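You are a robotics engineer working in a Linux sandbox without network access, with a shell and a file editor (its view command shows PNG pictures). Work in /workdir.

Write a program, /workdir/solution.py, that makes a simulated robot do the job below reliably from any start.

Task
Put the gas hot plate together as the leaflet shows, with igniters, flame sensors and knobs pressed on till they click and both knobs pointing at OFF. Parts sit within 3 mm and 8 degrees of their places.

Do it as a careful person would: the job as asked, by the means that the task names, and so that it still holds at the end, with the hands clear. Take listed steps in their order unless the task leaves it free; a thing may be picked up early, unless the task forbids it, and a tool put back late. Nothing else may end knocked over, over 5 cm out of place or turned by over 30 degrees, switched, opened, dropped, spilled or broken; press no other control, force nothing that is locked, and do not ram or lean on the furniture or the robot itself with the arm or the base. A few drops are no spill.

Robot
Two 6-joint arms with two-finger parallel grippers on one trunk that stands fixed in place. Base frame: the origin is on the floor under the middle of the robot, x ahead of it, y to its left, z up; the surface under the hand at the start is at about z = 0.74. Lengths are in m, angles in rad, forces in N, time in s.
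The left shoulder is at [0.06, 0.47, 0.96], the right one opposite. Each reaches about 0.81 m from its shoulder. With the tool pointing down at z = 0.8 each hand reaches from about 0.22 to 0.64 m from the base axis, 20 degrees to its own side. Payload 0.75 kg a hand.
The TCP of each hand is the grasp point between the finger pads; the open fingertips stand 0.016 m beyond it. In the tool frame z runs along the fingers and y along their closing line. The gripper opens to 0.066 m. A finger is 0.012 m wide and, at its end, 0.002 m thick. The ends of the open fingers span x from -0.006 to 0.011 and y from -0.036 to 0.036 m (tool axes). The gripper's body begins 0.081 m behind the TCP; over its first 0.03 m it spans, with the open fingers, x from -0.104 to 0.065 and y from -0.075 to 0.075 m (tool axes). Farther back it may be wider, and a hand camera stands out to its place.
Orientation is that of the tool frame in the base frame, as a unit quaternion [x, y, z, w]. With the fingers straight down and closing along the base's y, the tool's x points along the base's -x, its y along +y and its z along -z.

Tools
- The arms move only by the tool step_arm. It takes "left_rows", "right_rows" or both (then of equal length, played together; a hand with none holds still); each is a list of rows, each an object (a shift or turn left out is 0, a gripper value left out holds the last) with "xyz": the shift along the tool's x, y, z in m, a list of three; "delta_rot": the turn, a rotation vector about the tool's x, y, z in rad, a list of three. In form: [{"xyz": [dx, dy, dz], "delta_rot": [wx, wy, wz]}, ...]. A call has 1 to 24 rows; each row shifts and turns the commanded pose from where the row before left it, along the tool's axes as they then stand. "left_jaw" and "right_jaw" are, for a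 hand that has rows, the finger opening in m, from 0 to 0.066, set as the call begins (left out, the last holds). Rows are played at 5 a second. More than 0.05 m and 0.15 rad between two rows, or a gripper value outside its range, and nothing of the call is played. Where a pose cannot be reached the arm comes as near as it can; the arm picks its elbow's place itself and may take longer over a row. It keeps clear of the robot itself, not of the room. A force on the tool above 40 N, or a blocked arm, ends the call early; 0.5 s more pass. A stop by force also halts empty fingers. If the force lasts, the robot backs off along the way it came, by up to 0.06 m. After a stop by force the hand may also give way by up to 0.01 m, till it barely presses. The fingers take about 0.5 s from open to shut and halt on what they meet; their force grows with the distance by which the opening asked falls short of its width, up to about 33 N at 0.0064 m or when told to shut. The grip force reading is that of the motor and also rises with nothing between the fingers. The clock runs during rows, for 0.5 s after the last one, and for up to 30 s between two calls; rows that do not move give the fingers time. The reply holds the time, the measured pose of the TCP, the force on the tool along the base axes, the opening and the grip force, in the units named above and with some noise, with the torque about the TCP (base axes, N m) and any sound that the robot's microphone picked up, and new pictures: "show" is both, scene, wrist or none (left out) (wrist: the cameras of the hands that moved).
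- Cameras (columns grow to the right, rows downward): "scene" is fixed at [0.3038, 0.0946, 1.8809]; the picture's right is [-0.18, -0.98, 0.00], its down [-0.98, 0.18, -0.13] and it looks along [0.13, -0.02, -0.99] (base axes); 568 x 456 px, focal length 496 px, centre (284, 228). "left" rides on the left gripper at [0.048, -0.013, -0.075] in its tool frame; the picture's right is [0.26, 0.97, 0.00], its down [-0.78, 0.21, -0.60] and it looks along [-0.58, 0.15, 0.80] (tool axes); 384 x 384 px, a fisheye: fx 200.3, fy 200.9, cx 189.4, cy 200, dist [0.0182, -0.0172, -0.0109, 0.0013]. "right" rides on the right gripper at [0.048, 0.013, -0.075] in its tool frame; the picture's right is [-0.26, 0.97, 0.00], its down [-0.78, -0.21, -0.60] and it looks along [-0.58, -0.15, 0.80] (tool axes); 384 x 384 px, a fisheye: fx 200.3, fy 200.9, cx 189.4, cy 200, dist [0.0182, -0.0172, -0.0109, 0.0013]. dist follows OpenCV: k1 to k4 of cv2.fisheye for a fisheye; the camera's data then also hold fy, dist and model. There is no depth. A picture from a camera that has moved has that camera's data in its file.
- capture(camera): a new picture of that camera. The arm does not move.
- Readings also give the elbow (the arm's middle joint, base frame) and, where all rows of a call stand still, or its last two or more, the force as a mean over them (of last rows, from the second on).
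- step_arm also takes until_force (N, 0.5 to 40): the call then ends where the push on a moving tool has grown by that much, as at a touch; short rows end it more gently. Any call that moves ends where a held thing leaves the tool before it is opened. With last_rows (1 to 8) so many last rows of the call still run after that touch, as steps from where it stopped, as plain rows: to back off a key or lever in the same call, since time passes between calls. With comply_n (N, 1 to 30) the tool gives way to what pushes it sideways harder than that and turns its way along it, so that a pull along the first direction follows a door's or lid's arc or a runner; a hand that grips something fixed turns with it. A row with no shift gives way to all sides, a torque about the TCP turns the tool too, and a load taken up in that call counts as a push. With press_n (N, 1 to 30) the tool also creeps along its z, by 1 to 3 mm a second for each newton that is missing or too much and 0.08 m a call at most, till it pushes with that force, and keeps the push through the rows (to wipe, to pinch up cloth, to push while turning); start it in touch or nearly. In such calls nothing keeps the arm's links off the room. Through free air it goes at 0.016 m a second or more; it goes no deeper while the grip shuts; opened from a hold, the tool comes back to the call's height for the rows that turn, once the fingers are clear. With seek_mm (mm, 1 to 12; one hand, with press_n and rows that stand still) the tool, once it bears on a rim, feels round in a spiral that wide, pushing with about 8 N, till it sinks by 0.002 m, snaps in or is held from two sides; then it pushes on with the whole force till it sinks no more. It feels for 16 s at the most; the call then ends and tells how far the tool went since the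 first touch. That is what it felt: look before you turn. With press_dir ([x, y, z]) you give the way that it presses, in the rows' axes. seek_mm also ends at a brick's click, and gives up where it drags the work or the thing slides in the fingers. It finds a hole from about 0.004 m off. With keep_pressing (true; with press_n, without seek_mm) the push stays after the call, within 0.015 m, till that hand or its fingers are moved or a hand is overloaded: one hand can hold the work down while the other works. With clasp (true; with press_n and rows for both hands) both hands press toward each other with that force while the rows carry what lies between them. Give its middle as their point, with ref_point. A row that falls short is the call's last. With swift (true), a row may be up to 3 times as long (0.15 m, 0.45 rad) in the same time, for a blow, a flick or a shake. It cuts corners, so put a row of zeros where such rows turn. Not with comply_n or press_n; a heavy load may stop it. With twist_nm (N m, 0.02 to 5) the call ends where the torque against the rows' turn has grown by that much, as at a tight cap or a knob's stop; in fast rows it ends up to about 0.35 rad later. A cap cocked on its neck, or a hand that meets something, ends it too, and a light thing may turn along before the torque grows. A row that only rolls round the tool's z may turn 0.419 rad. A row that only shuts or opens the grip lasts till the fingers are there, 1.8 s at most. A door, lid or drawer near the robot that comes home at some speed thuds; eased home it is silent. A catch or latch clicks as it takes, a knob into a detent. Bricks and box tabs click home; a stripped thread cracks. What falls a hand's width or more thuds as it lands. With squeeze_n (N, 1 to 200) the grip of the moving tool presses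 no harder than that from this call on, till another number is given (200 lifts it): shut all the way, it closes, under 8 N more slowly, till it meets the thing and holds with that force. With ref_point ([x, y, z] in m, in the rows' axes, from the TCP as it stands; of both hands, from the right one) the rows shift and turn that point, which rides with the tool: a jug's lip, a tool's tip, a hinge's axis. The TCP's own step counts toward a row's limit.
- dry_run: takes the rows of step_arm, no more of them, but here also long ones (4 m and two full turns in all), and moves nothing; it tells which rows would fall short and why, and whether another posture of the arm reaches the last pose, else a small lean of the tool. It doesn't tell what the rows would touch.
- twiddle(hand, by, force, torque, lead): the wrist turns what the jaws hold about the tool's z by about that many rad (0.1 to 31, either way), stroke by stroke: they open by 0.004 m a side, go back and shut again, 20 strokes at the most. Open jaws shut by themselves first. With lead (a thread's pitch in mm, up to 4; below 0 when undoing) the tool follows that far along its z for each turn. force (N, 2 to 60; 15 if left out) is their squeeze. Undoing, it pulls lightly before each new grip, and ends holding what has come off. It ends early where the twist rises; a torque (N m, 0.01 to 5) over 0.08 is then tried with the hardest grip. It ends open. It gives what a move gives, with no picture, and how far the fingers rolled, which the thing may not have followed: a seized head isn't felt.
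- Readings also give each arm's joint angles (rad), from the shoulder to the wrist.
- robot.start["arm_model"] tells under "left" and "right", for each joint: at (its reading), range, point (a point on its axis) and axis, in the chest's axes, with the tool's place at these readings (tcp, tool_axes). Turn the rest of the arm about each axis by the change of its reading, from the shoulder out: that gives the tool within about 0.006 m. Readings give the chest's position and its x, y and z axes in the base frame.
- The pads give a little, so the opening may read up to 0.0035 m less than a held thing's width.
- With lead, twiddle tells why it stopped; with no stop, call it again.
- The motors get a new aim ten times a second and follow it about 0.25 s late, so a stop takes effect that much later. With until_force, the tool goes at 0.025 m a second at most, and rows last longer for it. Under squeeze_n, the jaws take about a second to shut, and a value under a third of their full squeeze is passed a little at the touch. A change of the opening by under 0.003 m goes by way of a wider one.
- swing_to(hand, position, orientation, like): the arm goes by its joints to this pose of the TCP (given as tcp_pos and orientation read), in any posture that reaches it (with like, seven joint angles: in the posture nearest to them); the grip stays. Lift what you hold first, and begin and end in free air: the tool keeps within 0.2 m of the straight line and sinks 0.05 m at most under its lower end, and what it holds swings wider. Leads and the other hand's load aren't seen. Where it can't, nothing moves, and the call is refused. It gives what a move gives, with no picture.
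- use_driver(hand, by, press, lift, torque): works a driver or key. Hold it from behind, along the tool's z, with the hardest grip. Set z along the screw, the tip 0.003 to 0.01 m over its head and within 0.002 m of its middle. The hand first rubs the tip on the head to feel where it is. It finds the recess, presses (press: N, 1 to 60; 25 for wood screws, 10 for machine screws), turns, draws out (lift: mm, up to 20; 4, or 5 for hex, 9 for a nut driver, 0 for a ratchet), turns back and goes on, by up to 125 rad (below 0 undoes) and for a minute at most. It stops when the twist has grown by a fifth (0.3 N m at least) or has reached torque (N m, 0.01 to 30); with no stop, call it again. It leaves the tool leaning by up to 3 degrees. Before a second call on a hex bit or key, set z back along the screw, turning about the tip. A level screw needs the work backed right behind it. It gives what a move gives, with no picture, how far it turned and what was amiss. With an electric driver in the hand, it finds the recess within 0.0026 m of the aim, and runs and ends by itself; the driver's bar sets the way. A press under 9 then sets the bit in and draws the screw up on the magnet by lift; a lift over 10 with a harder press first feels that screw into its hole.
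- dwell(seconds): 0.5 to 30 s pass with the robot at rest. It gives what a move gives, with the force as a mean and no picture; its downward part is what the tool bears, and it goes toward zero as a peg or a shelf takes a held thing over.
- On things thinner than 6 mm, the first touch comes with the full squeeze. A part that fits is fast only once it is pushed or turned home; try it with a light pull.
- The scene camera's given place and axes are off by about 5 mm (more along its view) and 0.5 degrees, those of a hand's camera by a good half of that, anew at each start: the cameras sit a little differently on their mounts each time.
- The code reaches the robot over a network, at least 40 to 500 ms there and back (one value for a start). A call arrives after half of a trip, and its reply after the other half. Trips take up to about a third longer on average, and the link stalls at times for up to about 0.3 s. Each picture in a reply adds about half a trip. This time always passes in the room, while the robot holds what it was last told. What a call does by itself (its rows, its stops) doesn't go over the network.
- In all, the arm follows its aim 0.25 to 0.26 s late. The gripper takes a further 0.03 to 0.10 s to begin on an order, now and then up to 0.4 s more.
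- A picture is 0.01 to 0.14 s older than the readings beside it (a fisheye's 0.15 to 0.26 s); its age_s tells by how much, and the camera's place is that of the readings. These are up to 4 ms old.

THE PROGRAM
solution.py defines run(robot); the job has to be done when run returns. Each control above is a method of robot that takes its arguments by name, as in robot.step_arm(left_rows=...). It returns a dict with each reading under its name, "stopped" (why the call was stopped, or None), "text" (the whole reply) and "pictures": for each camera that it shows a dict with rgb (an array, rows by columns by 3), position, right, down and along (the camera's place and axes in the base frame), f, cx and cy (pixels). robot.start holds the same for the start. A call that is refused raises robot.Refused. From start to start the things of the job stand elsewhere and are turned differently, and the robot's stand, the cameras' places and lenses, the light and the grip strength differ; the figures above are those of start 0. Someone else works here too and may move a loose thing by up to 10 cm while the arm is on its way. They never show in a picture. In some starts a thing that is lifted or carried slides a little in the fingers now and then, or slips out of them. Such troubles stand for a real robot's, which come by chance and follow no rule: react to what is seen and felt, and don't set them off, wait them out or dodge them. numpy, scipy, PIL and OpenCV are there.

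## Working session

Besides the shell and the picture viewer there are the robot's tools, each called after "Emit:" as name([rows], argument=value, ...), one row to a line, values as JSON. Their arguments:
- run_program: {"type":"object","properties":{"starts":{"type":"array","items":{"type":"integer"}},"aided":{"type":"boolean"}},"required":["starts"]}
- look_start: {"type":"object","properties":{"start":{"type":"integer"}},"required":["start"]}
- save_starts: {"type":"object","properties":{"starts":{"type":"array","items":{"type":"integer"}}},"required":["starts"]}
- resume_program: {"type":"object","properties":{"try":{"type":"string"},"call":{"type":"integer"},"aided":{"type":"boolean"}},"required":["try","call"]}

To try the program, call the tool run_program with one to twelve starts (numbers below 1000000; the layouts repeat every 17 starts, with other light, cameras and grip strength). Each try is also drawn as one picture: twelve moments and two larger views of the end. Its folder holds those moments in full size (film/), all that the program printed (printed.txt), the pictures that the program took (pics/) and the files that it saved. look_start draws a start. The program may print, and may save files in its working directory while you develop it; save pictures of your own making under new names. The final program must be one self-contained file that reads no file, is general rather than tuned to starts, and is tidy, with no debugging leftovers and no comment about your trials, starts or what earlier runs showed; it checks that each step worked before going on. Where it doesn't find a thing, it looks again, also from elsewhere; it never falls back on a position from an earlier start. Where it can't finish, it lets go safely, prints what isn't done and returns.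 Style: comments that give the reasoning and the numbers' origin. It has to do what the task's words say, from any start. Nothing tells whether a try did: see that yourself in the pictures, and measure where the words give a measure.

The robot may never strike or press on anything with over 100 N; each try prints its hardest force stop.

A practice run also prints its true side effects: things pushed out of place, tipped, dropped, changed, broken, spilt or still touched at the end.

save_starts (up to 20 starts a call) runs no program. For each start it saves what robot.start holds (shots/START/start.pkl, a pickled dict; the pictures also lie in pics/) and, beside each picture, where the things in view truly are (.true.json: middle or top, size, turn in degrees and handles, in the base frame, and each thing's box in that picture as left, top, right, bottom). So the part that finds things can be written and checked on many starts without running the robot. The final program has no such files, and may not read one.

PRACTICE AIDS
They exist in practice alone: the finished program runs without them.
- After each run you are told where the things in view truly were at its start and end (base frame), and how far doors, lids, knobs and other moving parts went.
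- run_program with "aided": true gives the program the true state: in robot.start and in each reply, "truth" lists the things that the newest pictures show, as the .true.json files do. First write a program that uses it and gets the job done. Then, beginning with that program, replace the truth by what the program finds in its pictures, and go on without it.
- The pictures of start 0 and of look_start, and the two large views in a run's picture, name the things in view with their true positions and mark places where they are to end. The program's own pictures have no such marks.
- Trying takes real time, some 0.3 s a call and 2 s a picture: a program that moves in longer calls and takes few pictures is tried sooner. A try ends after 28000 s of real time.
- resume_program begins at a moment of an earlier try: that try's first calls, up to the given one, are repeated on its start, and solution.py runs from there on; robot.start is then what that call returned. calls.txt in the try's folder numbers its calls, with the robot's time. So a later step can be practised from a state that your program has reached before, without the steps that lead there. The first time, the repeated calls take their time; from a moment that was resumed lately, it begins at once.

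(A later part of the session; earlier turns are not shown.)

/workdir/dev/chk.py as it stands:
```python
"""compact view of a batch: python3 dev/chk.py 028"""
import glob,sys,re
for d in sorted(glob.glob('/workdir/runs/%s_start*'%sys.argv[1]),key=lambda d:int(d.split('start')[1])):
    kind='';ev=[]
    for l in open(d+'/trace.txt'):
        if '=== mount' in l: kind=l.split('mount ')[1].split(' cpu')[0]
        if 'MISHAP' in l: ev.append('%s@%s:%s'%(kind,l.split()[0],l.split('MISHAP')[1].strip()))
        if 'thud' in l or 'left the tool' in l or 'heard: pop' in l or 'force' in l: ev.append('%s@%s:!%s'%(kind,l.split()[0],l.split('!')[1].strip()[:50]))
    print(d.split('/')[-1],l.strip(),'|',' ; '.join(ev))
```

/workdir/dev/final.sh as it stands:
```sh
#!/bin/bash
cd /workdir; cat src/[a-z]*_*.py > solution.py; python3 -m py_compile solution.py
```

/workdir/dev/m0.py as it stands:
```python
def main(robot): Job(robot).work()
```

```bash
cd /workdir; for p in "141 39" "141 129" "142 356" "146 20" "146 54" "150 358" "148 121" "149 114"; do set -- $p; echo "--- $1 @$2"; n=$(grep -n "^$2 .*MISHAP" runs/035_start$1/trace.txt | head -1 | cut -d: -f1); sed -n "$((n-7)),$((n+4))p" runs/035_start$1/trace.txt | cut -c1-170; done
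```

```text
--- 141 @39
29   ease 2 True [-0.3 -0.2 -1. ]
31   look@31 0.78 - grip [-0.2  0.2 -1.  -0.4  1.   0.1] n1 q0.72 w8.6
32   travel left True [-0.4  0.2 -0.1]
32   look@32 0.94 - grip [-0.2  0.2 -1.  -0.3  1.   0. ] n2 q0.70 w8.6 miss [-0.2 -0.  28.6  0.1 -0.2  0. ]
37   ease 5 True [-0.3 -0.1 -0.7]
37   look@37 0.88 - grip [-0.2  0.3 -0.9 -0.2  0.9  0. ] n3 q0.77 w8.6 miss [-0.6  0.  11.4  0.2  0.3  0. ]
39   land True [ 3.7 -2.2  8.9]
39   MISHAP it slid off the pin
41   travel left True [ 1.   1.3 -1.2]
41   look@41 0.92 - grip [-0.2  0.3 -0.9 -0.3  1.3  0. ] n4 q0.67 w8.6 miss [ 1.5  1.3 27.8  0.2 -0.1  0. ]
43   ease 2 True [0.2 0.6 0.2]
43   look@43 0.88 - grip [-0.2  0.3 -0.9  0.1  2.1 -0.1] n5 q0.78 w8.6 miss [-0.2  0.8 12.2  0.4  1.  -0. ]
--- 141 @129
121   travel right True [-1.6  2.  -3.1]
124   travel left True [ 1.3 -0.7  0.7]
124   look@124 - 0.81 
124   spot drip ring q0.68 m81 lean 1 [-0.4 -0.9 -2.3 -1.4 -0.3  0. ]
127   ease 3 True [ 2.6 -0.8  3.6]
127   look@127 - 0.76 
129   ease 2 True [ 3.5 -6.4  7.7]
129   MISHAP the fingers met something
130 route drip ring left tilt 0 0.5  q [-0.5  0.4  2.2  0.   0.6  0.1]
133   travel left True [-0.1 -0.8  0.8]
133   look@133 0.77 0.79 
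133   spot drip ring q0.76 m111 lean 1 [-2.9 -0.3  2.7  1.3  1.3 -0. ]
--- 142 @356
349   ease 3 True [-0.3  0.4  1. ]
351   look@351 - - grip [-0.4 -0.2  1.   0.4 -1.3  0.1] n1 q0.66 w10.9
353   travel right True [ 2.5 -2.3 -3.4]
353   look@353 - - grip [-0.4 -0.2  1.   0.2 -1.3  0.1] n2 q0.55 w10.9 miss [ 2.5 -2.6 26.6 -0.9 -0.2 -0.3]
353 OVERLOOK
355   travel right True [-2.6  0.2 -2.3]
356 locate True 0.70 0.95 [553.8  56.5  -5.6 499.   57.4  -5.1]
356   MISHAP the case is not where it was
361   travel right True [ 0.9  1.1 -0.5]
361   look@361 0.53 - grip [-0.5 -0.2  1.   0.1 -1.5  0. ] n3 q0.65 w10.9 miss [ 0.2 -0.3 29.   0.2  0.1  0.2]
364   ease 3 True [ 0.4  0.3 -0.1]
364   look@364 0.51 - grip [-0.6 -0.2  0.9  0.  -1.4  0. ] n4 q0.66 w10.9 miss [-0.   0.1 12.5 -0.1 -0.2 -0.1]
--- 146 @20
20   look@16 0.91 0.82 
20   look@17 0.87 0.76 
20   look@18 0.82 0.82 
20   look@19 - 0.86 
20   look@20 0.86 0.83 
20 found l head[  -1 -460   -1]0 e head[-111  160   12]0 p ring[ -89 -282    7]3 grate[ 149 -355   28]1 grate[145 359  30]1 p ring[-64 289  10]2 ge cap[-92 -33   8]1 knob
20 route igniter None None inf  
20   MISHAP no hold reaches it
21 CIRCLE [ 0.3 -0.1  0.7] 4
22   travel right True [-0.5  0.2 -3.9]
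22   look@22 0.81 0.90 
23   travel right True [ 0.3 -0.2  0.3]
--- 146 @54
50   ease 5 True [-0.7 -0.1  0.5]
50   look@50 0.95 0.85 grip [-8.2 -1.1 -1.  -1.6 10.5 -2.7] n5 q0.27 w8.4 miss [-0.5  0.2 12.3  0.4 -0.3  0. ]
52   land True [-2.9 -0.8 -2.2]
53   ! the left tool went since the first touch: [-0.0024, 0.0006, -0.0006]
53   seek 10 [-2.6 -1.9 -3.7]
54   ! the left tool went since the first touch: [-0.0092, 0.0078, -0.0043]
54   seek 18 [-12.3   6.2  -8. ]
54   MISHAP it did not click
58   travel left True [-3.3 -4.   0.4]
58   look@58 0.94 0.88 grip [-8.8 -1.  -0.1 -1.7 10.4 -2.6] n6 q0.34 w8.4 miss [-41.5  45.5  19.8   0.   -0.2  -0. ]
61   ease 3 True [-0.4 -0.1 -1.1]
61   look@61 0.93 0.80 grip [-8.1 -1.1 -0.7 -1.7 10.8 -2.7] n7 q0.37 w8.4 miss [-38.6  49.4   2.2  -0.4   0.7  -0. ]
--- 150 @358
347   ease 3 True [1.6 0.  0.9]
349   look@349 - 0.95 grip [-0.1 -0.2  0.8  1.5  0.4  1. ] n1 q0.75 w10.9
351   travel right True [-2.1 -0.5 -5.5]
351   look@351 0.77 0.83 grip [-0.  -0.2  0.5  1.2  0.4  1. ] n2 q0.50 w10.9 miss [-1.9 -1.5 24.4 -0.1  0.6  0.5]
356   ease 5 True [0.2 0.1 0.4]
356   look@356 0.76 0.82 grip [ 0.  -0.2  0.4  1.3  0.6  1.1] n3 q0.52 w10.9 miss [ 0.4 -0.1 13.1 -0.9  0.2 -0.8]
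358   land True [ 2.4 -0.4  4.4]
358   MISHAP it slid off the pin
360   travel right True [-1.1  1.  -0.8]
360   look@360 0.75 0.85 grip [-0.1 -0.3  0.9  0.4  0.7  1.5] n4 q0.47 w10.9 miss [-0.7  1.2 28.9  1.   0.3  0.3]
363   ease 3 True [ 0.2 -0.6 -0.6]
363   look@363 0.76 0.82 grip [-0.1 -0.3  1.2  0.4  1.   1.9] n5 q0.52 w10.9 miss [ 0.6 -0.4 12.3  0.2  0.  -0.3]
--- 148 @121
113   travel right True [ 0.3  1.1 -2.9]
116   travel left True [-0.1 -0.3  0.9]
116   look@116 0.65 0.89 
116   spot drip ring q0.74 m99 lean 1 [ 3.3 -0.1 -0.2 -3.1 -1.  -0. ]
118   ease 2 True [-0.5  0.4 -1.1]
118   look@118 0.59 0.91 
119   ease 1 True [-0.2 -0.   0.5]
121   MISHAP the fingers missed it
122 route drip ring left tilt 0 0.4  q [-0.2  0.3  2.3 -0.1  0.5  0.1]
125   travel left True [ 1.5 -1.6  2.1]
125   look@125 - 0.84 
125   spot drip ring q0.07 m-192 lean 0 [ 7.5 -0.5 -1.9  0.7  0.6  0. ]
--- 149 @114
103   travel right True [1.7 1.  1.7]
106   travel left True [ 0.9 -1.2  3.4]
106   look@106 - 0.90 
106   spot drip ring q0.80 m156 lean 1 [ 0.2  0.1 -2.3  0.2 -0.4 -0. ]
108   ease 2 True [ 0.1 -0.4  0.8]
108   look@108 - - 
112   ease 4 True [ 0.  -1.3 -0.8]
114   MISHAP the fingers missed it
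115 route drip ring left tilt 25 1.9  q [-0.2  0.6  1.7 -0.6  0.7  1.6]
119   travel left True [1.5 0.4 0.6]
119   look@119 0.87 - 
119   spot drip ring q0.18 m-141 lean 17 [-11.7 -25.4  16.8 -12.3 -12.7   0.2]
```

Emit:
run_program(starts=[151,152,153,154,155,156,157,158,159,160,161,162])

```text
start 151: the program ran to its end; ended at 829 s after 385 calls; force stops 0; side effects: none; picture: runs/036_start151/film.png
truly, at the start (base frame, m): chrome drip ring middle [0.326, 0.293, 0.759], turned 175.0 degrees; large burner head middle [0.34, 0.17, 0.764], turned -90.0 degrees; large burner cap middle [0.33, -0.028, 0.759], turned -48.0 degrees; iron grate middle [0.549, 0.347, 0.779], turned -95.0 degrees; chrome drip ring middle [0.335, -0.294, 0.759], turned -34.0 degrees; small burner head middle [0.34, -0.15, 0.764], turned -90.0 degrees; small burner cap middle [0.306, 0.094, 0.759], turned -2.0 degrees; iron grate middle [0.603, -0.307, 0.779], turned -26.0 degrees; white igniter middle [0.296, 0.042, 0.766], turned 57.0 degrees; copper flame sensor middle [0.42, 0.393, 0.766], turned -7.0 degrees; burner knob middle [0.305, 0.419, 0.763], turned 89.0 degrees; white igniter middle [0.289, -0.094, 0.766], turned -172.0 degrees; copper flame sensor middle [0.361, -0.423, 0.754], turned 47.0 degrees; burner knob middle [0.276, -0.433, 0.751], turned -125.0 degrees; hot plate case middle [0.505, 0.01, 0.791], turned -90.0 degrees; hot plate job board middle [0.45, 0.01, 0.748], turned -90.0 degrees
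truly, at the end (base frame, m): chrome drip ring middle [0.516, 0.106, 0.821], turned -155.0 degrees; large burner head middle [0.516, 0.105, 0.832], turned -89.0 degrees; large burner cap middle [0.516, 0.105, 0.845], turned -34.0 degrees; iron grate middle [0.517, 0.105, 0.841], turned -91.0 degrees; chrome drip ring middle [0.516, -0.084, 0.821], turned -4.0 degrees; small burner head middle [0.517, -0.085, 0.832], turned -56.0 degrees; small burner cap middle [0.516, -0.086, 0.845], turned -32.0 degrees; iron grate middle [0.517, -0.085, 0.841], turned 1.0 degrees; white igniter middle [0.483, 0.105, 0.833], turned 88.0 degrees; burner knob middle [0.434, 0.04, 0.828], turned -93.0 degrees; white igniter middle [0.487, -0.085, 0.833], turned 142.0 degrees; burner knob middle [0.434, -0.02, 0.828], turned -89.0 degrees
drip ring: it does not sit right
The hot plate is put together.

start 152: the program ran to its end; ended at 782 s after 352 calls; force stops 0; side effects: none; picture: runs/036_start152/film.png
truly, at the start (base frame, m): chrome drip ring middle [0.41, 0.24, 0.759], turned -90.0 degrees; large burner head middle [0.326, 0.056, 0.76], turned 156.0 degrees; large burner cap middle [0.39, -0.118, 0.759], turned -90.0 degrees; iron grate middle [0.603, 0.325, 0.779], turned -94.0 degrees; chrome drip ring middle [0.41, -0.32, 0.759], turned -90.0 degrees; small burner head middle [0.39, -0.2, 0.764], turned -90.0 degrees; small burner cap middle [0.323, -0.199, 0.753], turned -25.0 degrees; iron grate middle [0.58, -0.326, 0.779], turned -90.0 degrees; white igniter middle [0.313, -0.025, 0.754], turned -171.0 degrees; copper flame sensor middle [0.428, 0.375, 0.766], turned -84.0 degrees; burner knob middle [0.353, 0.38, 0.763], turned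 139.0 degrees; white igniter middle [0.339, -0.139, 0.766], turned -115.0 degrees; burner knob middle [0.343, -0.437, 0.763], turned 83.0 degrees; hot plate job board middle [0.5, -0.04, 0.748], turned -90.0 degrees; hot plate case middle [0.555, -0.04, 0.791], turned -90.0 degrees
truly, at the end (base frame, m): chrome drip ring middle [0.566, 0.056, 0.821], turned -75.0 degrees; large burner head middle [0.566, 0.056, 0.832], turned -63.0 degrees; large burner cap middle [0.566, 0.056, 0.845], turned -75.0 degrees; iron grate middle [0.568, 0.055, 0.841], turned -90.0 degrees; chrome drip ring middle [0.566, -0.134, 0.821], turned -35.0 degrees; small burner head middle [0.567, -0.135, 0.832], turned -46.0 degrees; small burner cap middle [0.567, -0.134, 0.845], turned -148.0 degrees; iron grate middle [0.567, -0.135, 0.841], turned -90.0 degrees; white igniter middle [0.533, 0.055, 0.833], turned -126.0 degrees; burner knob middle [0.484, -0.01, 0.828], turned -89.0 degrees; white igniter middle [0.537, -0.135, 0.833], turned -159.0 degrees; copper flame sensor middle [0.597, -0.135, 0.834], turned 11.0 degrees; burner knob middle [0.484, -0.07, 0.828], turned -90.0 degrees
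The hot plate is put together.

start 153: the program ran to its end; ended at 837 s after 407 calls; force stops 0; side effects: none; picture: runs/036_start153/film.png
truly, at the start (base frame, m): chrome drip ring middle [0.41, 0.29, 0.759], turned -90.0 degrees; large burner head middle [0.359, 0.16, 0.764], turned 162.0 degrees; large burner cap middle [0.367, -0.013, 0.759], turned -75.0 degrees; iron grate middle [0.654, 0.359, 0.779], turned -19.0 degrees; chrome drip ring middle [0.368, -0.272, 0.759], turned 38.0 degrees; small burner head middle [0.322, -0.146, 0.756], turned -89.0 degrees; small burner cap middle [0.378, 0.071, 0.759], turned -137.0 degrees; iron grate middle [0.633, -0.301, 0.779], turned 17.0 degrees; white igniter middle [0.311, 0.029, 0.754], turned 7.0 degrees; copper flame sensor middle [0.455, 0.412, 0.766], turned 25.0 degrees; burner knob middle [0.325, 0.389, 0.759], turned 97.0 degrees; white igniter middle [0.307, -0.04, 0.754], turned 81.0 degrees; copper flame sensor middle [0.522, -0.351, 0.766], turned -77.0 degrees; burner knob middle [0.418, -0.428, 0.758], turned -75.0 degrees; hot plate job board middle [0.5, 0.01, 0.748], turned -90.0 degrees; hot plate case middle [0.555, 0.01, 0.791], turned -90.0 degrees
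truly, at the end (base frame, m): chrome drip ring middle [0.567, 0.105, 0.821], turned -38.0 degrees; large burner head middle [0.566, 0.105, 0.832], turned -151.0 degrees; large burner cap middle [0.566, 0.106, 0.845], turned -52.0 degrees; iron grate middle [0.567, 0.106, 0.841], turned -90.0 degrees; chrome drip ring middle [0.567, -0.086, 0.821], turned 171.0 degrees; small burner head middle [0.566, -0.085, 0.832], turned 136.0 degrees; small burner cap middle [0.566, -0.085, 0.845], turned -151.0 degrees; iron grate middle [0.566, -0.085, 0.841], turned 0.0 degrees; white igniter middle [0.533, 0.105, 0.833], turned 37.0 degrees; burner knob middle [0.484, 0.04, 0.828], turned -89.0 degrees; white igniter middle [0.537, -0.085, 0.833], turned 21.0 degrees; burner knob middle [0.484, -0.02, 0.828], turned -90.0 degrees
drip ring: the way was cut short
large cap: the way was cut short
The hot plate is put together.

start 154: the program ran to its end; ended at 827 s after 384 calls; force stops 0; side effects: none; picture: runs/036_start154/film.png
truly, at the start (base frame, m): chrome drip ring middle [0.41, 0.24, 0.759], turned -90.0 degrees; large burner head middle [0.336, 0.119, 0.764], turned 18.0 degrees; large burner cap middle [0.405, -0.126, 0.759], turned -173.0 degrees; iron grate middle [0.635, 0.276, 0.779], turned -147.0 degrees; chrome drip ring middle [0.41, -0.32, 0.759], turned -90.0 degrees; small burner head middle [0.324, -0.166, 0.757], turned 81.0 degrees; small burner cap middle [0.354, 0.01, 0.759], turned 144.0 degrees; iron grate middle [0.617, -0.336, 0.779], turned -114.0 degrees; white igniter middle [0.423, -0.024, 0.766], turned 12.0 degrees; copper flame sensor middle [0.468, 0.381, 0.766], turned 26.0 degrees; burner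 knob middle [0.366, 0.355, 0.763], turned -139.0 degrees; white igniter middle [0.319, -0.064, 0.745], turned -93.0 degrees; burner knob middle [0.351, -0.438, 0.763], turned 129.0 degrees; hot plate job board middle [0.5, -0.04, 0.748], turned -90.0 degrees; hot plate case middle [0.555, -0.04, 0.791], turned -90.0 degrees
truly, at the end (base frame, m): chrome drip ring middle [0.566, 0.056, 0.821], turned -89.0 degrees; large burner head middle [0.567, 0.054, 0.832], turned -24.0 degrees; large burner cap middle [0.566, 0.055, 0.845], turned -161.0 degrees; iron grate middle [0.567, 0.056, 0.841], turned 180.0 degrees; chrome drip ring middle [0.565, -0.135, 0.821], turned -137.0 degrees; small burner head middle [0.567, -0.136, 0.832], turned -105.0 degrees; small burner cap middle [0.567, -0.136, 0.845], turned 113.0 degrees; iron grate middle [0.567, -0.136, 0.841], turned -89.0 degrees; white igniter middle [0.533, 0.055, 0.833], turned -1.0 degrees; burner knob middle [0.484, -0.01, 0.828], turned -88.0 degrees; white igniter middle [0.537, -0.135, 0.833], turned 137.0 degrees; burner knob middle [0.484, -0.07, 0.828], turned -90.0 degrees
igniter: it slid off the pin
small cap: the case is not where it was
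The hot plate is put together.

start 155: the program ran to its end; ended at 781 s after 338 calls; force stops 0; side effects: none; picture: runs/036_start155/film.png
truly, at the start (base frame, m): chrome drip ring middle [0.331, 0.245, 0.759], turned 92.0 degrees; large burner head middle [0.363, 0.135, 0.764], turned -5.0 degrees; large burner cap middle [0.357, -0.102, 0.759], turned 41.0 degrees; iron grate middle [0.53, 0.246, 0.779], turned -90.0 degrees; chrome drip ring middle [0.36, -0.32, 0.759], turned -90.0 degrees; small burner head middle [0.34, -0.2, 0.764], turned -90.0 degrees; small burner cap middle [0.311, 0.031, 0.759], turned 167.0 degrees; iron grate middle [0.612, -0.361, 0.779], turned -169.0 degrees; white igniter middle [0.384, 0.024, 0.766], turned 172.0 degrees; copper flame sensor middle [0.421, 0.302, 0.766], turned -62.0 degrees; burner knob middle [0.321, 0.358, 0.763], turned -27.0 degrees; white igniter middle [0.293, -0.1, 0.766], turned 26.0 degrees; burner knob middle [0.319, -0.433, 0.763], turned -30.0 degrees; hot plate case middle [0.505, -0.04, 0.791], turned -90.0 degrees; hot plate job board middle [0.45, -0.04, 0.748], turned -90.0 degrees
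truly, at the end (base frame, m): chrome drip ring middle [0.517, 0.055, 0.821], turned 26.0 degrees; large burner head middle [0.517, 0.056, 0.832], turned -49.0 degrees; large burner cap middle [0.517, 0.056, 0.845], turned 14.0 degrees; iron grate middle [0.517, 0.056, 0.841], turned -90.0 degrees; chrome drip ring middle [0.516, -0.135, 0.821], turned -63.0 degrees; small burner head middle [0.516, -0.135, 0.832], turned -73.0 degrees; small burner cap middle [0.516, -0.135, 0.845], turned 137.0 degrees; iron grate middle [0.516, -0.136, 0.841], turned -180.0 degrees; white igniter middle [0.483, 0.055, 0.833], turned 140.0 degrees; burner knob middle [0.434, -0.01, 0.828], turned -90.0 degrees; white igniter middle [0.487, -0.135, 0.833], turned -19.0 degrees; copper flame sensor middle [0.547, -0.135, 0.834], turned -63.0 degrees; burner knob middle [0.434, -0.07, 0.828], turned -89.0 degrees
The hot plate is put together.

start 156: the program ran to its end; ended at 759 s after 372 calls; force stops 0; side effects: none; picture: runs/036_start156/film.png
truly, at the start (base frame, m): chrome drip ring middle [0.36, 0.29, 0.759], turned -90.0 degrees; large burner head middle [0.354, 0.155, 0.764], turned 77.0 degrees; large burner cap middle [0.34, -0.068, 0.759], turned -90.0 degrees; iron grate middle [0.576, 0.326, 0.779], turned 107.0 degrees; chrome drip ring middle [0.36, -0.27, 0.759], turned -90.0 degrees; small burner head middle [0.465, -0.35, 0.764], turned -84.0 degrees; small burner cap middle [0.276, 0.037, 0.755], turned -101.0 degrees; iron grate middle [0.61, -0.333, 0.779], turned -151.0 degrees; white igniter middle [0.346, 0.073, 0.766], turned 11.0 degrees; copper flame sensor middle [0.438, 0.396, 0.766], turned -123.0 degrees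; burner knob middle [0.336, 0.399, 0.763], turned -72.0 degrees; white igniter middle [0.297, -0.011, 0.766], turned -164.0 degrees; copper flame sensor middle [0.403, -0.397, 0.766], turned -149.0 degrees; burner knob middle [0.288, -0.373, 0.763], turned -74.0 degrees; hot plate case middle [0.505, 0.01, 0.791], turned -90.0 degrees; hot plate job board middle [0.45, 0.01, 0.748], turned -90.0 degrees
truly, at the end (base frame, m): chrome drip ring middle [0.515, 0.106, 0.821], turned -74.0 degrees; large burner head middle [0.516, 0.105, 0.832], turned 44.0 degrees; large burner cap middle [0.516, 0.105, 0.845], turned -89.0 degrees; iron grate middle [0.518, 0.105, 0.841], turned 90.0 degrees; chrome drip ring middle [0.516, -0.086, 0.821], turned -42.0 degrees; small burner head middle [0.517, -0.086, 0.832], turned -54.0 degrees; small burner cap middle [0.517, -0.086, 0.845], turned 90.0 degrees; iron grate middle [0.517, -0.085, 0.841], turned -89.0 degrees; white igniter middle [0.483, 0.105, 0.833], turned 26.0 degrees; burner knob middle [0.434, 0.04, 0.828], turned -91.0 degrees; white igniter middle [0.487, -0.085, 0.833], turned 152.0 degrees; burner knob middle [0.434, -0.02, 0.828], turned -89.0 degrees
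The hot plate is put together.

start 157: the program ran to its end; ended at 803 s after 360 calls; force stops 0; side effects: none; picture: runs/036_start157/film.png
truly, at the start (base frame, m): chrome drip ring middle [0.36, 0.29, 0.759], turned -90.0 degrees; large burner head middle [0.34, 0.17, 0.764], turned -90.0 degrees; large burner cap middle [0.34, -0.068, 0.759], turned -90.0 degrees; iron grate middle [0.586, 0.347, 0.779], turned -150.0 degrees; chrome drip ring middle [0.411, -0.258, 0.759], turned 179.0 degrees; small burner head middle [0.41, -0.367, 0.764], turned -4.0 degrees; small burner cap middle [0.286, 0.045, 0.759], turned -46.0 degrees; iron grate middle [0.61, -0.296, 0.779], turned 163.0 degrees; white igniter middle [0.355, 0.091, 0.766], turned 162.0 degrees; burner knob middle [0.397, 0.395, 0.763], turned 144.0 degrees; white igniter middle [0.38, 0.003, 0.766], turned 73.0 degrees; copper flame sensor middle [0.496, -0.404, 0.766], turned 28.0 degrees; burner knob middle [0.289, -0.383, 0.763], turned -106.0 degrees; hot plate case middle [0.505, 0.01, 0.791], turned -90.0 degrees; hot plate job board middle [0.45, 0.01, 0.748], turned -90.0 degrees
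truly, at the end (base frame, m): chrome drip ring middle [0.516, 0.106, 0.821], turned -82.0 degrees; large burner head middle [0.517, 0.104, 0.832], turned -70.0 degrees; large burner cap middle [0.517, 0.104, 0.845], turned -90.0 degrees; iron grate middle [0.517, 0.105, 0.841], turned 180.0 degrees; chrome drip ring middle [0.516, -0.085, 0.821], turned -138.0 degrees; small burner head middle [0.517, -0.085, 0.832], turned 70.0 degrees; small burner cap middle [0.517, -0.084, 0.845], turned -31.0 degrees; iron grate middle [0.518, -0.085, 0.841], turned -180.0 degrees; white igniter middle [0.483, 0.105, 0.833], turned 162.0 degrees; burner knob middle [0.434, 0.04, 0.828], turned -91.0 degrees; white igniter middle [0.487, -0.085, 0.833], turned 88.0 degrees; burner knob middle [0.434, -0.02, 0.828], turned -89.0 degrees
The hot plate is put together.

start 158: the program ran to its end; ended at 898 s after 409 calls; force stops 0; side effects: none; picture: runs/036_start158/film.png
truly, at the start (base frame, m): chrome drip ring middle [0.383, 0.364, 0.759], turned -176.0 degrees; large burner head middle [0.371, 0.156, 0.764], turned 96.0 degrees; large burner cap middle [0.342, -0.03, 0.759], turned -122.0 degrees; iron grate middle [0.601, 0.386, 0.779], turned -84.0 degrees; chrome drip ring middle [0.364, -0.161, 0.759], turned -2.0 degrees; small burner head middle [0.425, -0.409, 0.752], turned 7.0 degrees; small burner cap middle [0.34, 0.068, 0.759], turned -76.0 degrees; iron grate middle [0.634, -0.297, 0.779], turned -14.0 degrees; white igniter middle [0.422, 0.113, 0.766], turned 141.0 degrees; copper flame sensor middle [0.47, 0.444, 0.766], turned 154.0 degrees; burner knob middle [0.357, 0.466, 0.763], turned -13.0 degrees; white igniter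 middle [0.385, 0.038, 0.766], turned -90.0 degrees; burner knob middle [0.339, -0.328, 0.763], turned 148.0 degrees; hot plate job board middle [0.5, 0.06, 0.748], turned -90.0 degrees; hot plate case middle [0.555, 0.06, 0.791], turned -90.0 degrees
truly, at the end (base frame, m): chrome drip ring middle [0.567, 0.154, 0.821], turned -148.0 degrees; large burner head middle [0.566, 0.155, 0.832], turned 82.0 degrees; large burner cap middle [0.566, 0.155, 0.845], turned -92.0 degrees; iron grate middle [0.567, 0.156, 0.841], turned -90.0 degrees; chrome drip ring middle [0.565, -0.035, 0.821], turned -77.0 degrees; small burner head middle [0.566, -0.035, 0.832], turned -38.0 degrees; small burner cap middle [0.566, -0.035, 0.845], turned -119.0 degrees; iron grate middle [0.567, -0.037, 0.841], turned 0.0 degrees; white igniter middle [0.533, 0.155, 0.833], turned 112.0 degrees; burner knob middle [0.484, 0.09, 0.828], turned -91.0 degrees; white igniter middle [0.537, -0.035, 0.833], turned -150.0 degrees; burner knob middle [0.484, 0.03, 0.828], turned -91.0 degrees
drip ring: it came down off centre
drip ring: it came down off centre
drip ring: it came down off centre
The hot plate is put together.

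start 159: the program ran to its end; ended at 855 s after 398 calls; force stops 0; side effects: none; picture: runs/036_start159/film.png
truly, at the start (base frame, m): chrome drip ring middle [0.41, 0.34, 0.759], turned -90.0 degrees; large burner head middle [0.323, 0.227, 0.758], turned 172.0 degrees; large burner cap middle [0.39, -0.018, 0.759], turned -90.0 degrees; iron grate middle [0.61, 0.362, 0.779], turned 75.0 degrees; chrome drip ring middle [0.41, -0.22, 0.759], turned -90.0 degrees; small burner head middle [0.39, -0.1, 0.764], turned -90.0 degrees; small burner cap middle [0.416, 0.223, 0.759], turned -115.0 degrees; iron grate middle [0.58, -0.226, 0.779], turned -90.0 degrees; white igniter middle [0.343, 0.073, 0.766], turned 46.0 degrees; burner knob middle [0.388, 0.456, 0.763], turned 167.0 degrees; white igniter middle [0.405, 0.056, 0.766], turned -41.0 degrees; copper flame sensor middle [0.537, -0.331, 0.766], turned -62.0 degrees; burner knob middle [0.323, -0.361, 0.759], turned 172.0 degrees; hot plate job board middle [0.5, 0.06, 0.748], turned -90.0 degrees; hot plate case middle [0.555, 0.06, 0.791], turned -90.0 degrees
truly, at the end (base frame, m): chrome drip ring middle [0.567, 0.155, 0.821], turned -165.0 degrees; large burner head middle [0.567, 0.155, 0.832], turned -39.0 degrees; large burner cap middle [0.566, 0.156, 0.845], turned -75.0 degrees; iron grate middle [0.567, 0.155, 0.841], turned 0.0 degrees; chrome drip ring middle [0.566, -0.036, 0.821], turned -150.0 degrees; small burner head middle [0.567, -0.035, 0.832], turned -46.0 degrees; small burner cap middle [0.566, -0.034, 0.845], turned 170.0 degrees; iron grate middle [0.567, -0.035, 0.841], turned -90.0 degrees; white igniter middle [0.533, 0.155, 0.833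], turned 75.0 degrees; burner knob middle [0.484, 0.09, 0.828], turned -92.0 degrees; white igniter middle [0.537, -0.035, 0.833], turned -69.0 degrees; burner knob middle [0.484, 0.03, 0.828], turned -90.0 degrees
drip ring: it came down off centre
grate: the way was cut short
The hot plate is put together.

start 160: the program ran to its end; ended at 912 s after 401 calls; force stops 0; side effects: none; picture: runs/036_start160/film.png
truly, at the start (base frame, m): chrome drip ring middle [0.36, 0.29, 0.759], turned -90.0 degrees; large burner head middle [0.34, 0.17, 0.764], turned -90.0 degrees; large burner cap middle [0.351, -0.05, 0.759], turned 168.0 degrees; iron grate middle [0.597, 0.359, 0.779], turned 116.0 degrees; chrome drip ring middle [0.345, -0.271, 0.759], turned -107.0 degrees; small burner head middle [0.368, -0.145, 0.764], turned 38.0 degrees; small burner cap middle [0.276, 0.094, 0.755], turned 106.0 degrees; iron grate middle [0.601, -0.279, 0.779], turned 84.0 degrees; white igniter middle [0.269, -0.002, 0.754], turned 121.0 degrees; copper flame sensor middle [0.433, 0.397, 0.766], turned -25.0 degrees; burner knob middle [0.382, 0.39, 0.763], turned 116.0 degrees; white igniter middle [0.271, -0.053, 0.745], turned 91.0 degrees; copper flame sensor middle [0.453, -0.311, 0.766], turned -76.0 degrees; burner knob middle [0.404, -0.41, 0.763], turned -70.0 degrees; hot plate case middle [0.505, 0.01, 0.791], turned -90.0 degrees; hot plate job board middle [0.45, 0.01, 0.748], turned -90.0 degrees
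truly, at the end (base frame, m): chrome drip ring middle [0.517, 0.105, 0.821], turned -123.0 degrees; large burner head middle [0.516, 0.105, 0.832], turned -87.0 degrees; large burner cap middle [0.516, 0.105, 0.845], turned 169.0 degrees; iron grate middle [0.517, 0.106, 0.841], turned 90.0 degrees; chrome drip ring middle [0.516, -0.085, 0.821], turned -63.0 degrees; small burner head middle [0.517, -0.084, 0.832], turned 75.0 degrees; small burner cap middle [0.516, -0.084, 0.845], turned -119.0 degrees; iron grate middle [0.518, -0.084, 0.841], turned 90.0 degrees; white igniter middle [0.483, 0.105, 0.833], turned 106.0 degrees; copper flame sensor middle [0.551, 0.105, 0.834], turned -84.0 degrees; burner knob middle [0.434, 0.04, 0.828], turned -90.0 degrees; white igniter middle [0.487, -0.085, 0.833], turned 38.0 degrees; burner knob middle [0.434, -0.02, 0.828], turned -89.0 degrees
grate: it came down off centre
The hot plate is put together.

start 161: the program ran to its end; ended at 1069 s after 452 calls; force stops 0; side effects: none; picture: runs/036_start161/film.png
truly, at the start (base frame, m): chrome drip ring middle [0.36, 0.34, 0.759], turned -90.0 degrees; large burner head middle [0.308, 0.204, 0.764], turned -40.0 degrees; large burner cap middle [0.34, -0.018, 0.759], turned -90.0 degrees; iron grate middle [0.546, 0.38, 0.779], turned 93.0 degrees; chrome drip ring middle [0.36, -0.22, 0.759], turned -90.0 degrees; small burner head middle [0.34, -0.1, 0.764], turned -90.0 degrees; small burner cap middle [0.276, 0.069, 0.755], turned 151.0 degrees; iron grate middle [0.53, -0.226, 0.779], turned -90.0 degrees; white igniter middle [0.27, 0.144, 0.745], turned 86.0 degrees; copper flame sensor middle [0.434, 0.441, 0.766],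 turned 58.0 degrees; burner knob middle [0.312, 0.449, 0.763], turned -89.0 degrees; white igniter middle [0.272, 0.005, 0.754], turned 111.0 degrees; copper flame sensor middle [0.5, -0.352, 0.766], turned 37.0 degrees; burner knob middle [0.405, -0.34, 0.763], turned 48.0 degrees; hot plate case middle [0.505, 0.06, 0.791], turned -90.0 degrees; hot plate job board middle [0.45, 0.06, 0.748], turned -90.0 degrees
truly, at the end (base frame, m): chrome drip ring middle [0.517, 0.155, 0.821], turned -102.0 degrees; large burner cap middle [0.516, 0.155, 0.845], turned -75.0 degrees; iron grate middle [0.517, 0.156, 0.841], turned 91.0 degrees; chrome drip ring middle [0.516, -0.034, 0.821], turned -151.0 degrees; small burner head middle [0.516, -0.035, 0.832], turned -61.0 degrees; small burner cap middle [0.516, -0.034, 0.845], turned -68.0 degrees; iron grate middle [0.516, -0.036, 0.841], turned -90.0 degrees; white igniter middle [0.483, 0.155, 0.833], turned -108.0 degrees; copper flame sensor middle [0.551, 0.155, 0.834], turned 58.0 degrees; burner knob middle [0.434, 0.09, 0.828], turned -94.0 degrees; white igniter middle [0.487, -0.035, 0.833], turned -40.0 degrees; copper flame sensor middle [0.547, -0.035, 0.834], turned -16.0 degrees; burner knob middle [0.434, 0.03, 0.828], turned -91.0 degrees
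flame sensor: it popped off again
drip ring: the fingers missed it
knob: it slid off the pin
knob: it did not click
The hot plate is put together.

start 162: the program ran to its end; ended at 983 s after 419 calls; force stops 0; side effects: none; picture: runs/036_start162/film.png
truly, at the start (base frame, m): chrome drip ring middle [0.364, 0.237, 0.759], turned 167.0 degrees; large burner head middle [0.39, 0.12, 0.764], turned -90.0 degrees; large burner cap middle [0.593, -0.277, 0.759], turned 57.0 degrees; iron grate middle [0.58, 0.246, 0.779], turned -90.0 degrees; chrome drip ring middle [0.41, -0.32, 0.759], turned -90.0 degrees; small burner head middle [0.42, -0.132, 0.764], turned -98.0 degrees; small burner cap middle [0.39, 0.038, 0.759], turned -90.0 degrees; iron grate middle [0.624, -0.429, 0.777], turned 79.0 degrees; copper flame sensor middle [0.545, 0.339, 0.766], turned -138.0 degrees; burner knob middle [0.346, 0.349, 0.763], turned -1.0 degrees; burner knob middle [0.324, -0.479, 0.751], turned 15.0 degrees; hot plate case middle [0.555, -0.04, 0.791], turned -90.0 degrees; hot plate job board middle [0.5, -0.04, 0.748], turned -90.0 degrees
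truly, at the end (base frame, m): chrome drip ring middle [0.567, 0.054, 0.821], turned -149.0 degrees; large burner head middle [0.567, 0.055, 0.832], turned -138.0 degrees; large burner cap middle [0.567, 0.055, 0.845], turned -5.0 degrees; iron grate middle [0.567, 0.055, 0.841], turned -90.0 degrees; chrome drip ring middle [0.566, -0.134, 0.821], turned 1.0 degrees; small burner head middle [0.567, -0.135, 0.832], turned -80.0 degrees; small burner cap middle [0.567, -0.135, 0.845], turned -104.0 degrees; iron grate middle [0.567, -0.135, 0.841], turned 90.0 degrees; white igniter middle [0.533, 0.055, 0.833], turned -129.0 degrees; burner knob middle [0.484, -0.01, 0.828], turned -90.0 degrees; white igniter middle [0.537, -0.135, 0.833], turned 103.0 degrees; copper flame sensor middle [0.597, -0.135, 0.834], turned -110.0 degrees; burner knob middle [0.484, -0.07, 0.828], turned -88.0 degrees
drip ring: it is not where it was
grate: the way was cut short
The hot plate is put together.
```

```bash
cd /workdir; python3 dev/chk.py 036; show(){ n=$(grep -n "MISHAP $2" runs/036_start$1/trace.txt | head -1 | cut -d: -f1); echo "--- $1 $2"; sed -n "$((n-$3)),$((n+$4))p" runs/036_start$1/trace.txt | cut -c1-170; }; show 161 "it popped" 10 18; show 158 "it came" 4 18; show 153 "the way" 4 12; show 159 "the way" 4 14; show 162 "the way" 4 14
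```

```text
036_start151 385 end cpu 106 | drip ring -95@174:it does not sit right
036_start152 352 end cpu 93 | 
036_start153 407 end cpu 116 | drip ring -95@160:!stopped in row 7 (right hand): the held thing left ; drip ring -95@160:the way was cut short ; large cap 95@255:!stopped in row 9 (left hand): the held thing left  ; large cap 95@255:the way was cut short
036_start154 384 end cpu 96 | igniter 95@44:it slid off the pin ; small cap -95@263:the case is not where it was
036_start155 338 end cpu 89 | 
036_start156 372 end cpu 96 | 
036_start157 360 end cpu 95 | 
036_start158 409 end cpu 103 | drip ring 95@138:it came down off centre ; drip ring -95@181:it came down off centre ; drip ring -95@196:it came down off centre
036_start159 398 end cpu 106 | drip ring 95@141:it came down off centre ; grate 95@299:!stopped in row 9 (left hand): the held thing left  ; grate 95@299:the way was cut short
036_start160 401 end cpu 91 | grate 95@295:it came down off centre
036_start161 452 end cpu 111 | flame sensor -95@122:!heard: pop ; flame sensor -95@123:it popped off again ; drip ring -95@180:the fingers missed it ; knob 30@372:it slid off the pin ; knob -30@408:it did not click
036_start162 419 end cpu 121 | drip ring -95@155:it is not where it was ; grate -95@324:!stopped in row 7 (right hand): the held thing left ; grate -95@324:the way was cut short
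--- 161 it popped
116   travel right True [ 0.1  0.8 -1.1]
116   look@116 0.79 - grip [ 0.3 -0.1 -0.2  1.   0.5 -0.9] n2 q0.59 w8.6 miss [ 0.7 -0.4 27.1 -0.1 -0.4  0. ]
118   ease 2 True [-0.  -0.6 -0.6]
118   look@118 0.76 - grip [ 0.3 -0.1 -0.2  1.1  0.5 -0.9] n3 q0.59 w8.6 miss [-0.1 -0.6 10.2 -0.2 -0.  -0. ]
120   land True [ 0.8 -0.6  1.7]
121   ! the right tool went since the first touch: [0.0004, 0.0002, -0.0008] heard: snap stopped in row 2 (right hand): it sank and bears again, or is held from two sides
121   seek 10 [ 1.4  0.  -1.5]
122   ! heard: pop
123   look@123 0.82 - 
123   judge flame sensor 1 1 0.73 0.72 [ 0.2  0.   0.  -0.2 -0.   0. ]
123   MISHAP it popped off again
124 route flame sensor right tilt 30 0.5  q [ 0.8  0.9  0.9 -0.4  0.9  0.7]
127   travel right True [-0.4 -2.4 -3.6]
127   look@127 0.81 - 
127   spot flame sensor q0.78 m12 lean 1 [-0.5  0.1 -0.1 -0.2 -0.9  0. ]
129   ease 2 True [-0.2  0.3 -1.8]
129   look@129 0.77 - 
133   ease 4 True [-1.2 -1.6 -3.4]
135   look@135 0.73 - grip [-3.8 -0.1 -2.5 -0.9 -1.7  0.7] n1 q0.54 w8.6 miss [-1.8 -1.8 19.2 -0.1 -1.3 -0. ]
136   travel right True [-0.5  1.5  2.6]
136   look@136 0.77 - grip [-4.  -0.1 -2.6 -1.1 -1.3  1. ] n2 q0.53 w8.6 miss [-0.4  1.6 30.7  0.5  0.4 -0. ]
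141   ease 5 True [-0.   0.8  0.4]
141   look@141 0.75 - grip [-4.  -0.1 -2.6 -1.1 -1.   0.9] n3 q0.52 w8.6 miss [-0.1  0.6 11.4 -0.5  0.4  0. ]
143   land True [ 0.  -0.2  1.7]
144   ! the right tool went since the first touch: [-0.0004, -0.001, -0.001] heard: snap stopped in row 2 (right hand): it sank and bears again, or is held from two sides
144   seek 10 [ 0.4 -0.2 -0.8]
146   look@146 0.80 - 
146   judge flame sensor 1 1 0.77 [-0.2 -0.3  0.  -0.1 -0.  -0. ]
146 === mount drip ring 95 cpu 54 clock 381.1
--- 158 it came
132   look@132 0.62 0.87 grip [ 2.4 -0.  -4.7  0.1  0.9  1.2] n3 q0.56 w1.9 miss [-0.7 -0.1 37.2  0.1  0.4 -0. ]
134   ease 2 True [-0.   0.5 -1.8]
134   look@134 - - grip [ 2.5 -0.  -4.4  0.2  0.9  1.1] n4 q0.61 w1.9 miss [ 0.1  0.4  7.  -0.1 -0.  -0. ]
138   ease 4 True [ 1.3 -0.1  2.1]
138   MISHAP it came down off centre
140   travel left True [0.9 1.9 0.5]
140   look@140 0.74 0.86 grip [ 2.6 -0.  -4.4  0.2  0.8  1.1] n5 q0.51 w1.9 miss [ 1.2  2.2 55.2  0.2 -0.4  0. ]
145   ease 5 True [-0.2 -0.4 -0.1]
145   look@145 0.59 0.87 grip [ 2.9 -0.1 -4.5  0.1  0.4  1. ] n6 q0.55 w1.9 miss [-0.3 -0.5 37.8  0.4 -0.4 -0. ]
148   ease 3 True [-0.5 -0.2 -1. ]
148   look@148 0.45 - grip [ 2.8 -0.  -5.  -0.   1.   1.2] n7 q0.60 w1.9 miss [-0.7 -0.1  7.9  0.1  0.9 -0. ]
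150   ease 2 True [0.8 0.  2.3]
152   look@152 0.55 0.81 
152   judge drip ring 1 0 0.69 0.53 [ 0.9 -2.5 -0.   0.   0.3  0. ]
152 CIRCLE [0.6 0.2 0.8] 2
153   travel left True [-0.5  2.8 -0.5]
153   look@153 0.79 0.69 
154   travel left True [ 1.8 -1.2  2.4]
154   look@154 0.67 - 
154   judge drip ring 1 1 0.70 0.67 [-0.3 -2.  -0.3 -0.1  0.1 -0. ]
154 === mount drip ring -95 cpu 63 clock 361.5
154 route drip ring right tilt 30 1.6  q [ 0.5  0.6  1.8  0.8  0.6 -1.7]
155   travel left True [4.1 0.4 1.2]
--- 153 the way
157   ease 1 True [-0.2 -0.5  0.8]
159   look@159 - 0.88 grip [ 3.1 -0.   2.6  0.  -0.3  1.6] n1 q0.53 w2.7
160   ! stopped in row 7 (right hand): the held thing left the tool; the commanded pose is now the measured one
160   travel right False [-140.4 -101.1   -5.9]
160   MISHAP the way was cut short
161 CIRCLE [ 0.4 -0.2  0.9] 4
164   travel right True [ 1.1 -0.4 -2.8]
164   look@164 0.75 0.82 
165   travel right True [0.6 0.9 2.8]
165   look@165 0.82 0.85 
166   travel right True [ 0.1  0.2 -0.8]
166   look@166 0.89 0.84 
167   travel right True [ 1.6 -0.9 -1.6]
167   look@167 0.77 0.82 
167 found e head[-141  148   12]0 grate[ 133 -312   29]0 grate[155 348  28]1 l head[-177 -157    4]47 ll cap[-122   60    8]0 ge cap[-134  -24    9]5 knob[-176  380    8]
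167 route drip ring right tilt 10 1.3  q [ 0.7  0.5  2.  -0.3  0.6  1.5]
170   travel right True [-0.4  1.9  0.1]
--- 159 the way
296   ease 2 True [ 0.7 -0.1  0.4]
298   look@298 - 0.86 grip [ 0.9 -0.   0.2  0.2 -0.4 -0.6] n1 q0.68 w5.5
299   ! stopped in row 9 (left hand): the held thing left the tool; the commanded pose is now the measured one
299   travel left False [28.4 97.8 21.9]
299   MISHAP the way was cut short
300 CIRCLE [0.6 0.3 0.9] 4
303   travel left True [-1.1  0.2 -0.9]
303   look@303 0.86 0.79 
304   travel left True [3.9 0.  2.1]
304   look@304 0.82 0.69 
305   travel left True [-1.5 -0.7 -6.1]
305   look@305 0.83 - 
306   travel left True [-0.1 -1.1  1.2]
306   look@306 0.72 0.80 
306 found grate[  81 -287   28]0 knob[-178 -422    7]27 knob[-112  397   12]0 grate[ 87 292  29]0
306 route grate left tilt 10 0.1  q [-0.3  0.6  1.5  0.1  0.9 -0.9]
309   travel left True [ 0.4 -0.9  1.5]
309   look@309 - 0.84 
309   spot grate q0.69 m92 lean 1 [ 0.  -0.5 -0.6  0.8 -0.   0.5]
--- 162 the way
321   ease 2 True [-0.4 -0.3 -0.9]
323   look@323 - - grip [-0.4  0.  -1.4 -0.  -0.6  0.5] n1 q0.74 w5.9
324   ! stopped in row 7 (right hand): the held thing left the tool; the commanded pose is now the measured one
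324   travel right False [  57.8 -254.8   45.7]
324   MISHAP the way was cut short
325 CIRCLE [ 0.6 -0.4  0.9] 4
328   travel right True [ 1.2 -0.6 -1.5]
328   look@328 - 0.87 
329   travel right True [-1.   1.6 -4.8]
329   look@329 - 0.83 
330   travel right True [-1.9  0.2  0.8]
330   look@330 - 0.86 
331   travel right True [-1.  -0.3 -2.3]
331   look@331 0.66 0.85 
331 found knob[-154  390   12]0 knob[-177 -440    0]0 grate[ 114 -393   28]8
331 route grate right tilt 10 0.2  q [-0.   0.7  1.3  0.2  1.1 -0.7]
334   travel right True [ 2.6 -1.6  0.2]
334   look@334 - - 
334   spot grate q0.75 m120 lean 8 [-0.3 -0.1  0.4 -0.2 -0.3 -0.2]
```

```bash
cd /workdir; dev/final.sh; cp solution.py dev/solution_037.py; tail -4 solution.py; wc -l solution.py; grep -n -E "open\(|exec\(|pickle|truth|import " solution.py; python3 -m pyflakes solution.py 2>&1 | head; grep -n -i -E "#.*\b(trial|tries|try|start|run|runs)\b" solution.py
```

```text
def run(robot):
    Job(robot).work()
1812 solution.py
9:import collections
10:import copy
11:import functools
12:import itertools
13:import re
15:import cv2
16:import numpy as np
17:from scipy import ndimage
18:from scipy.spatial import ConvexHull, KDTree
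19:from scipy.spatial.transform import Rotation
python3.13: No module named pyflakes
1608:            # Each new try risks a slip, so it takes ever clearer evidence.
1718:            # One that has play stays where it is let go, and a new try is cheaper now than later.
```

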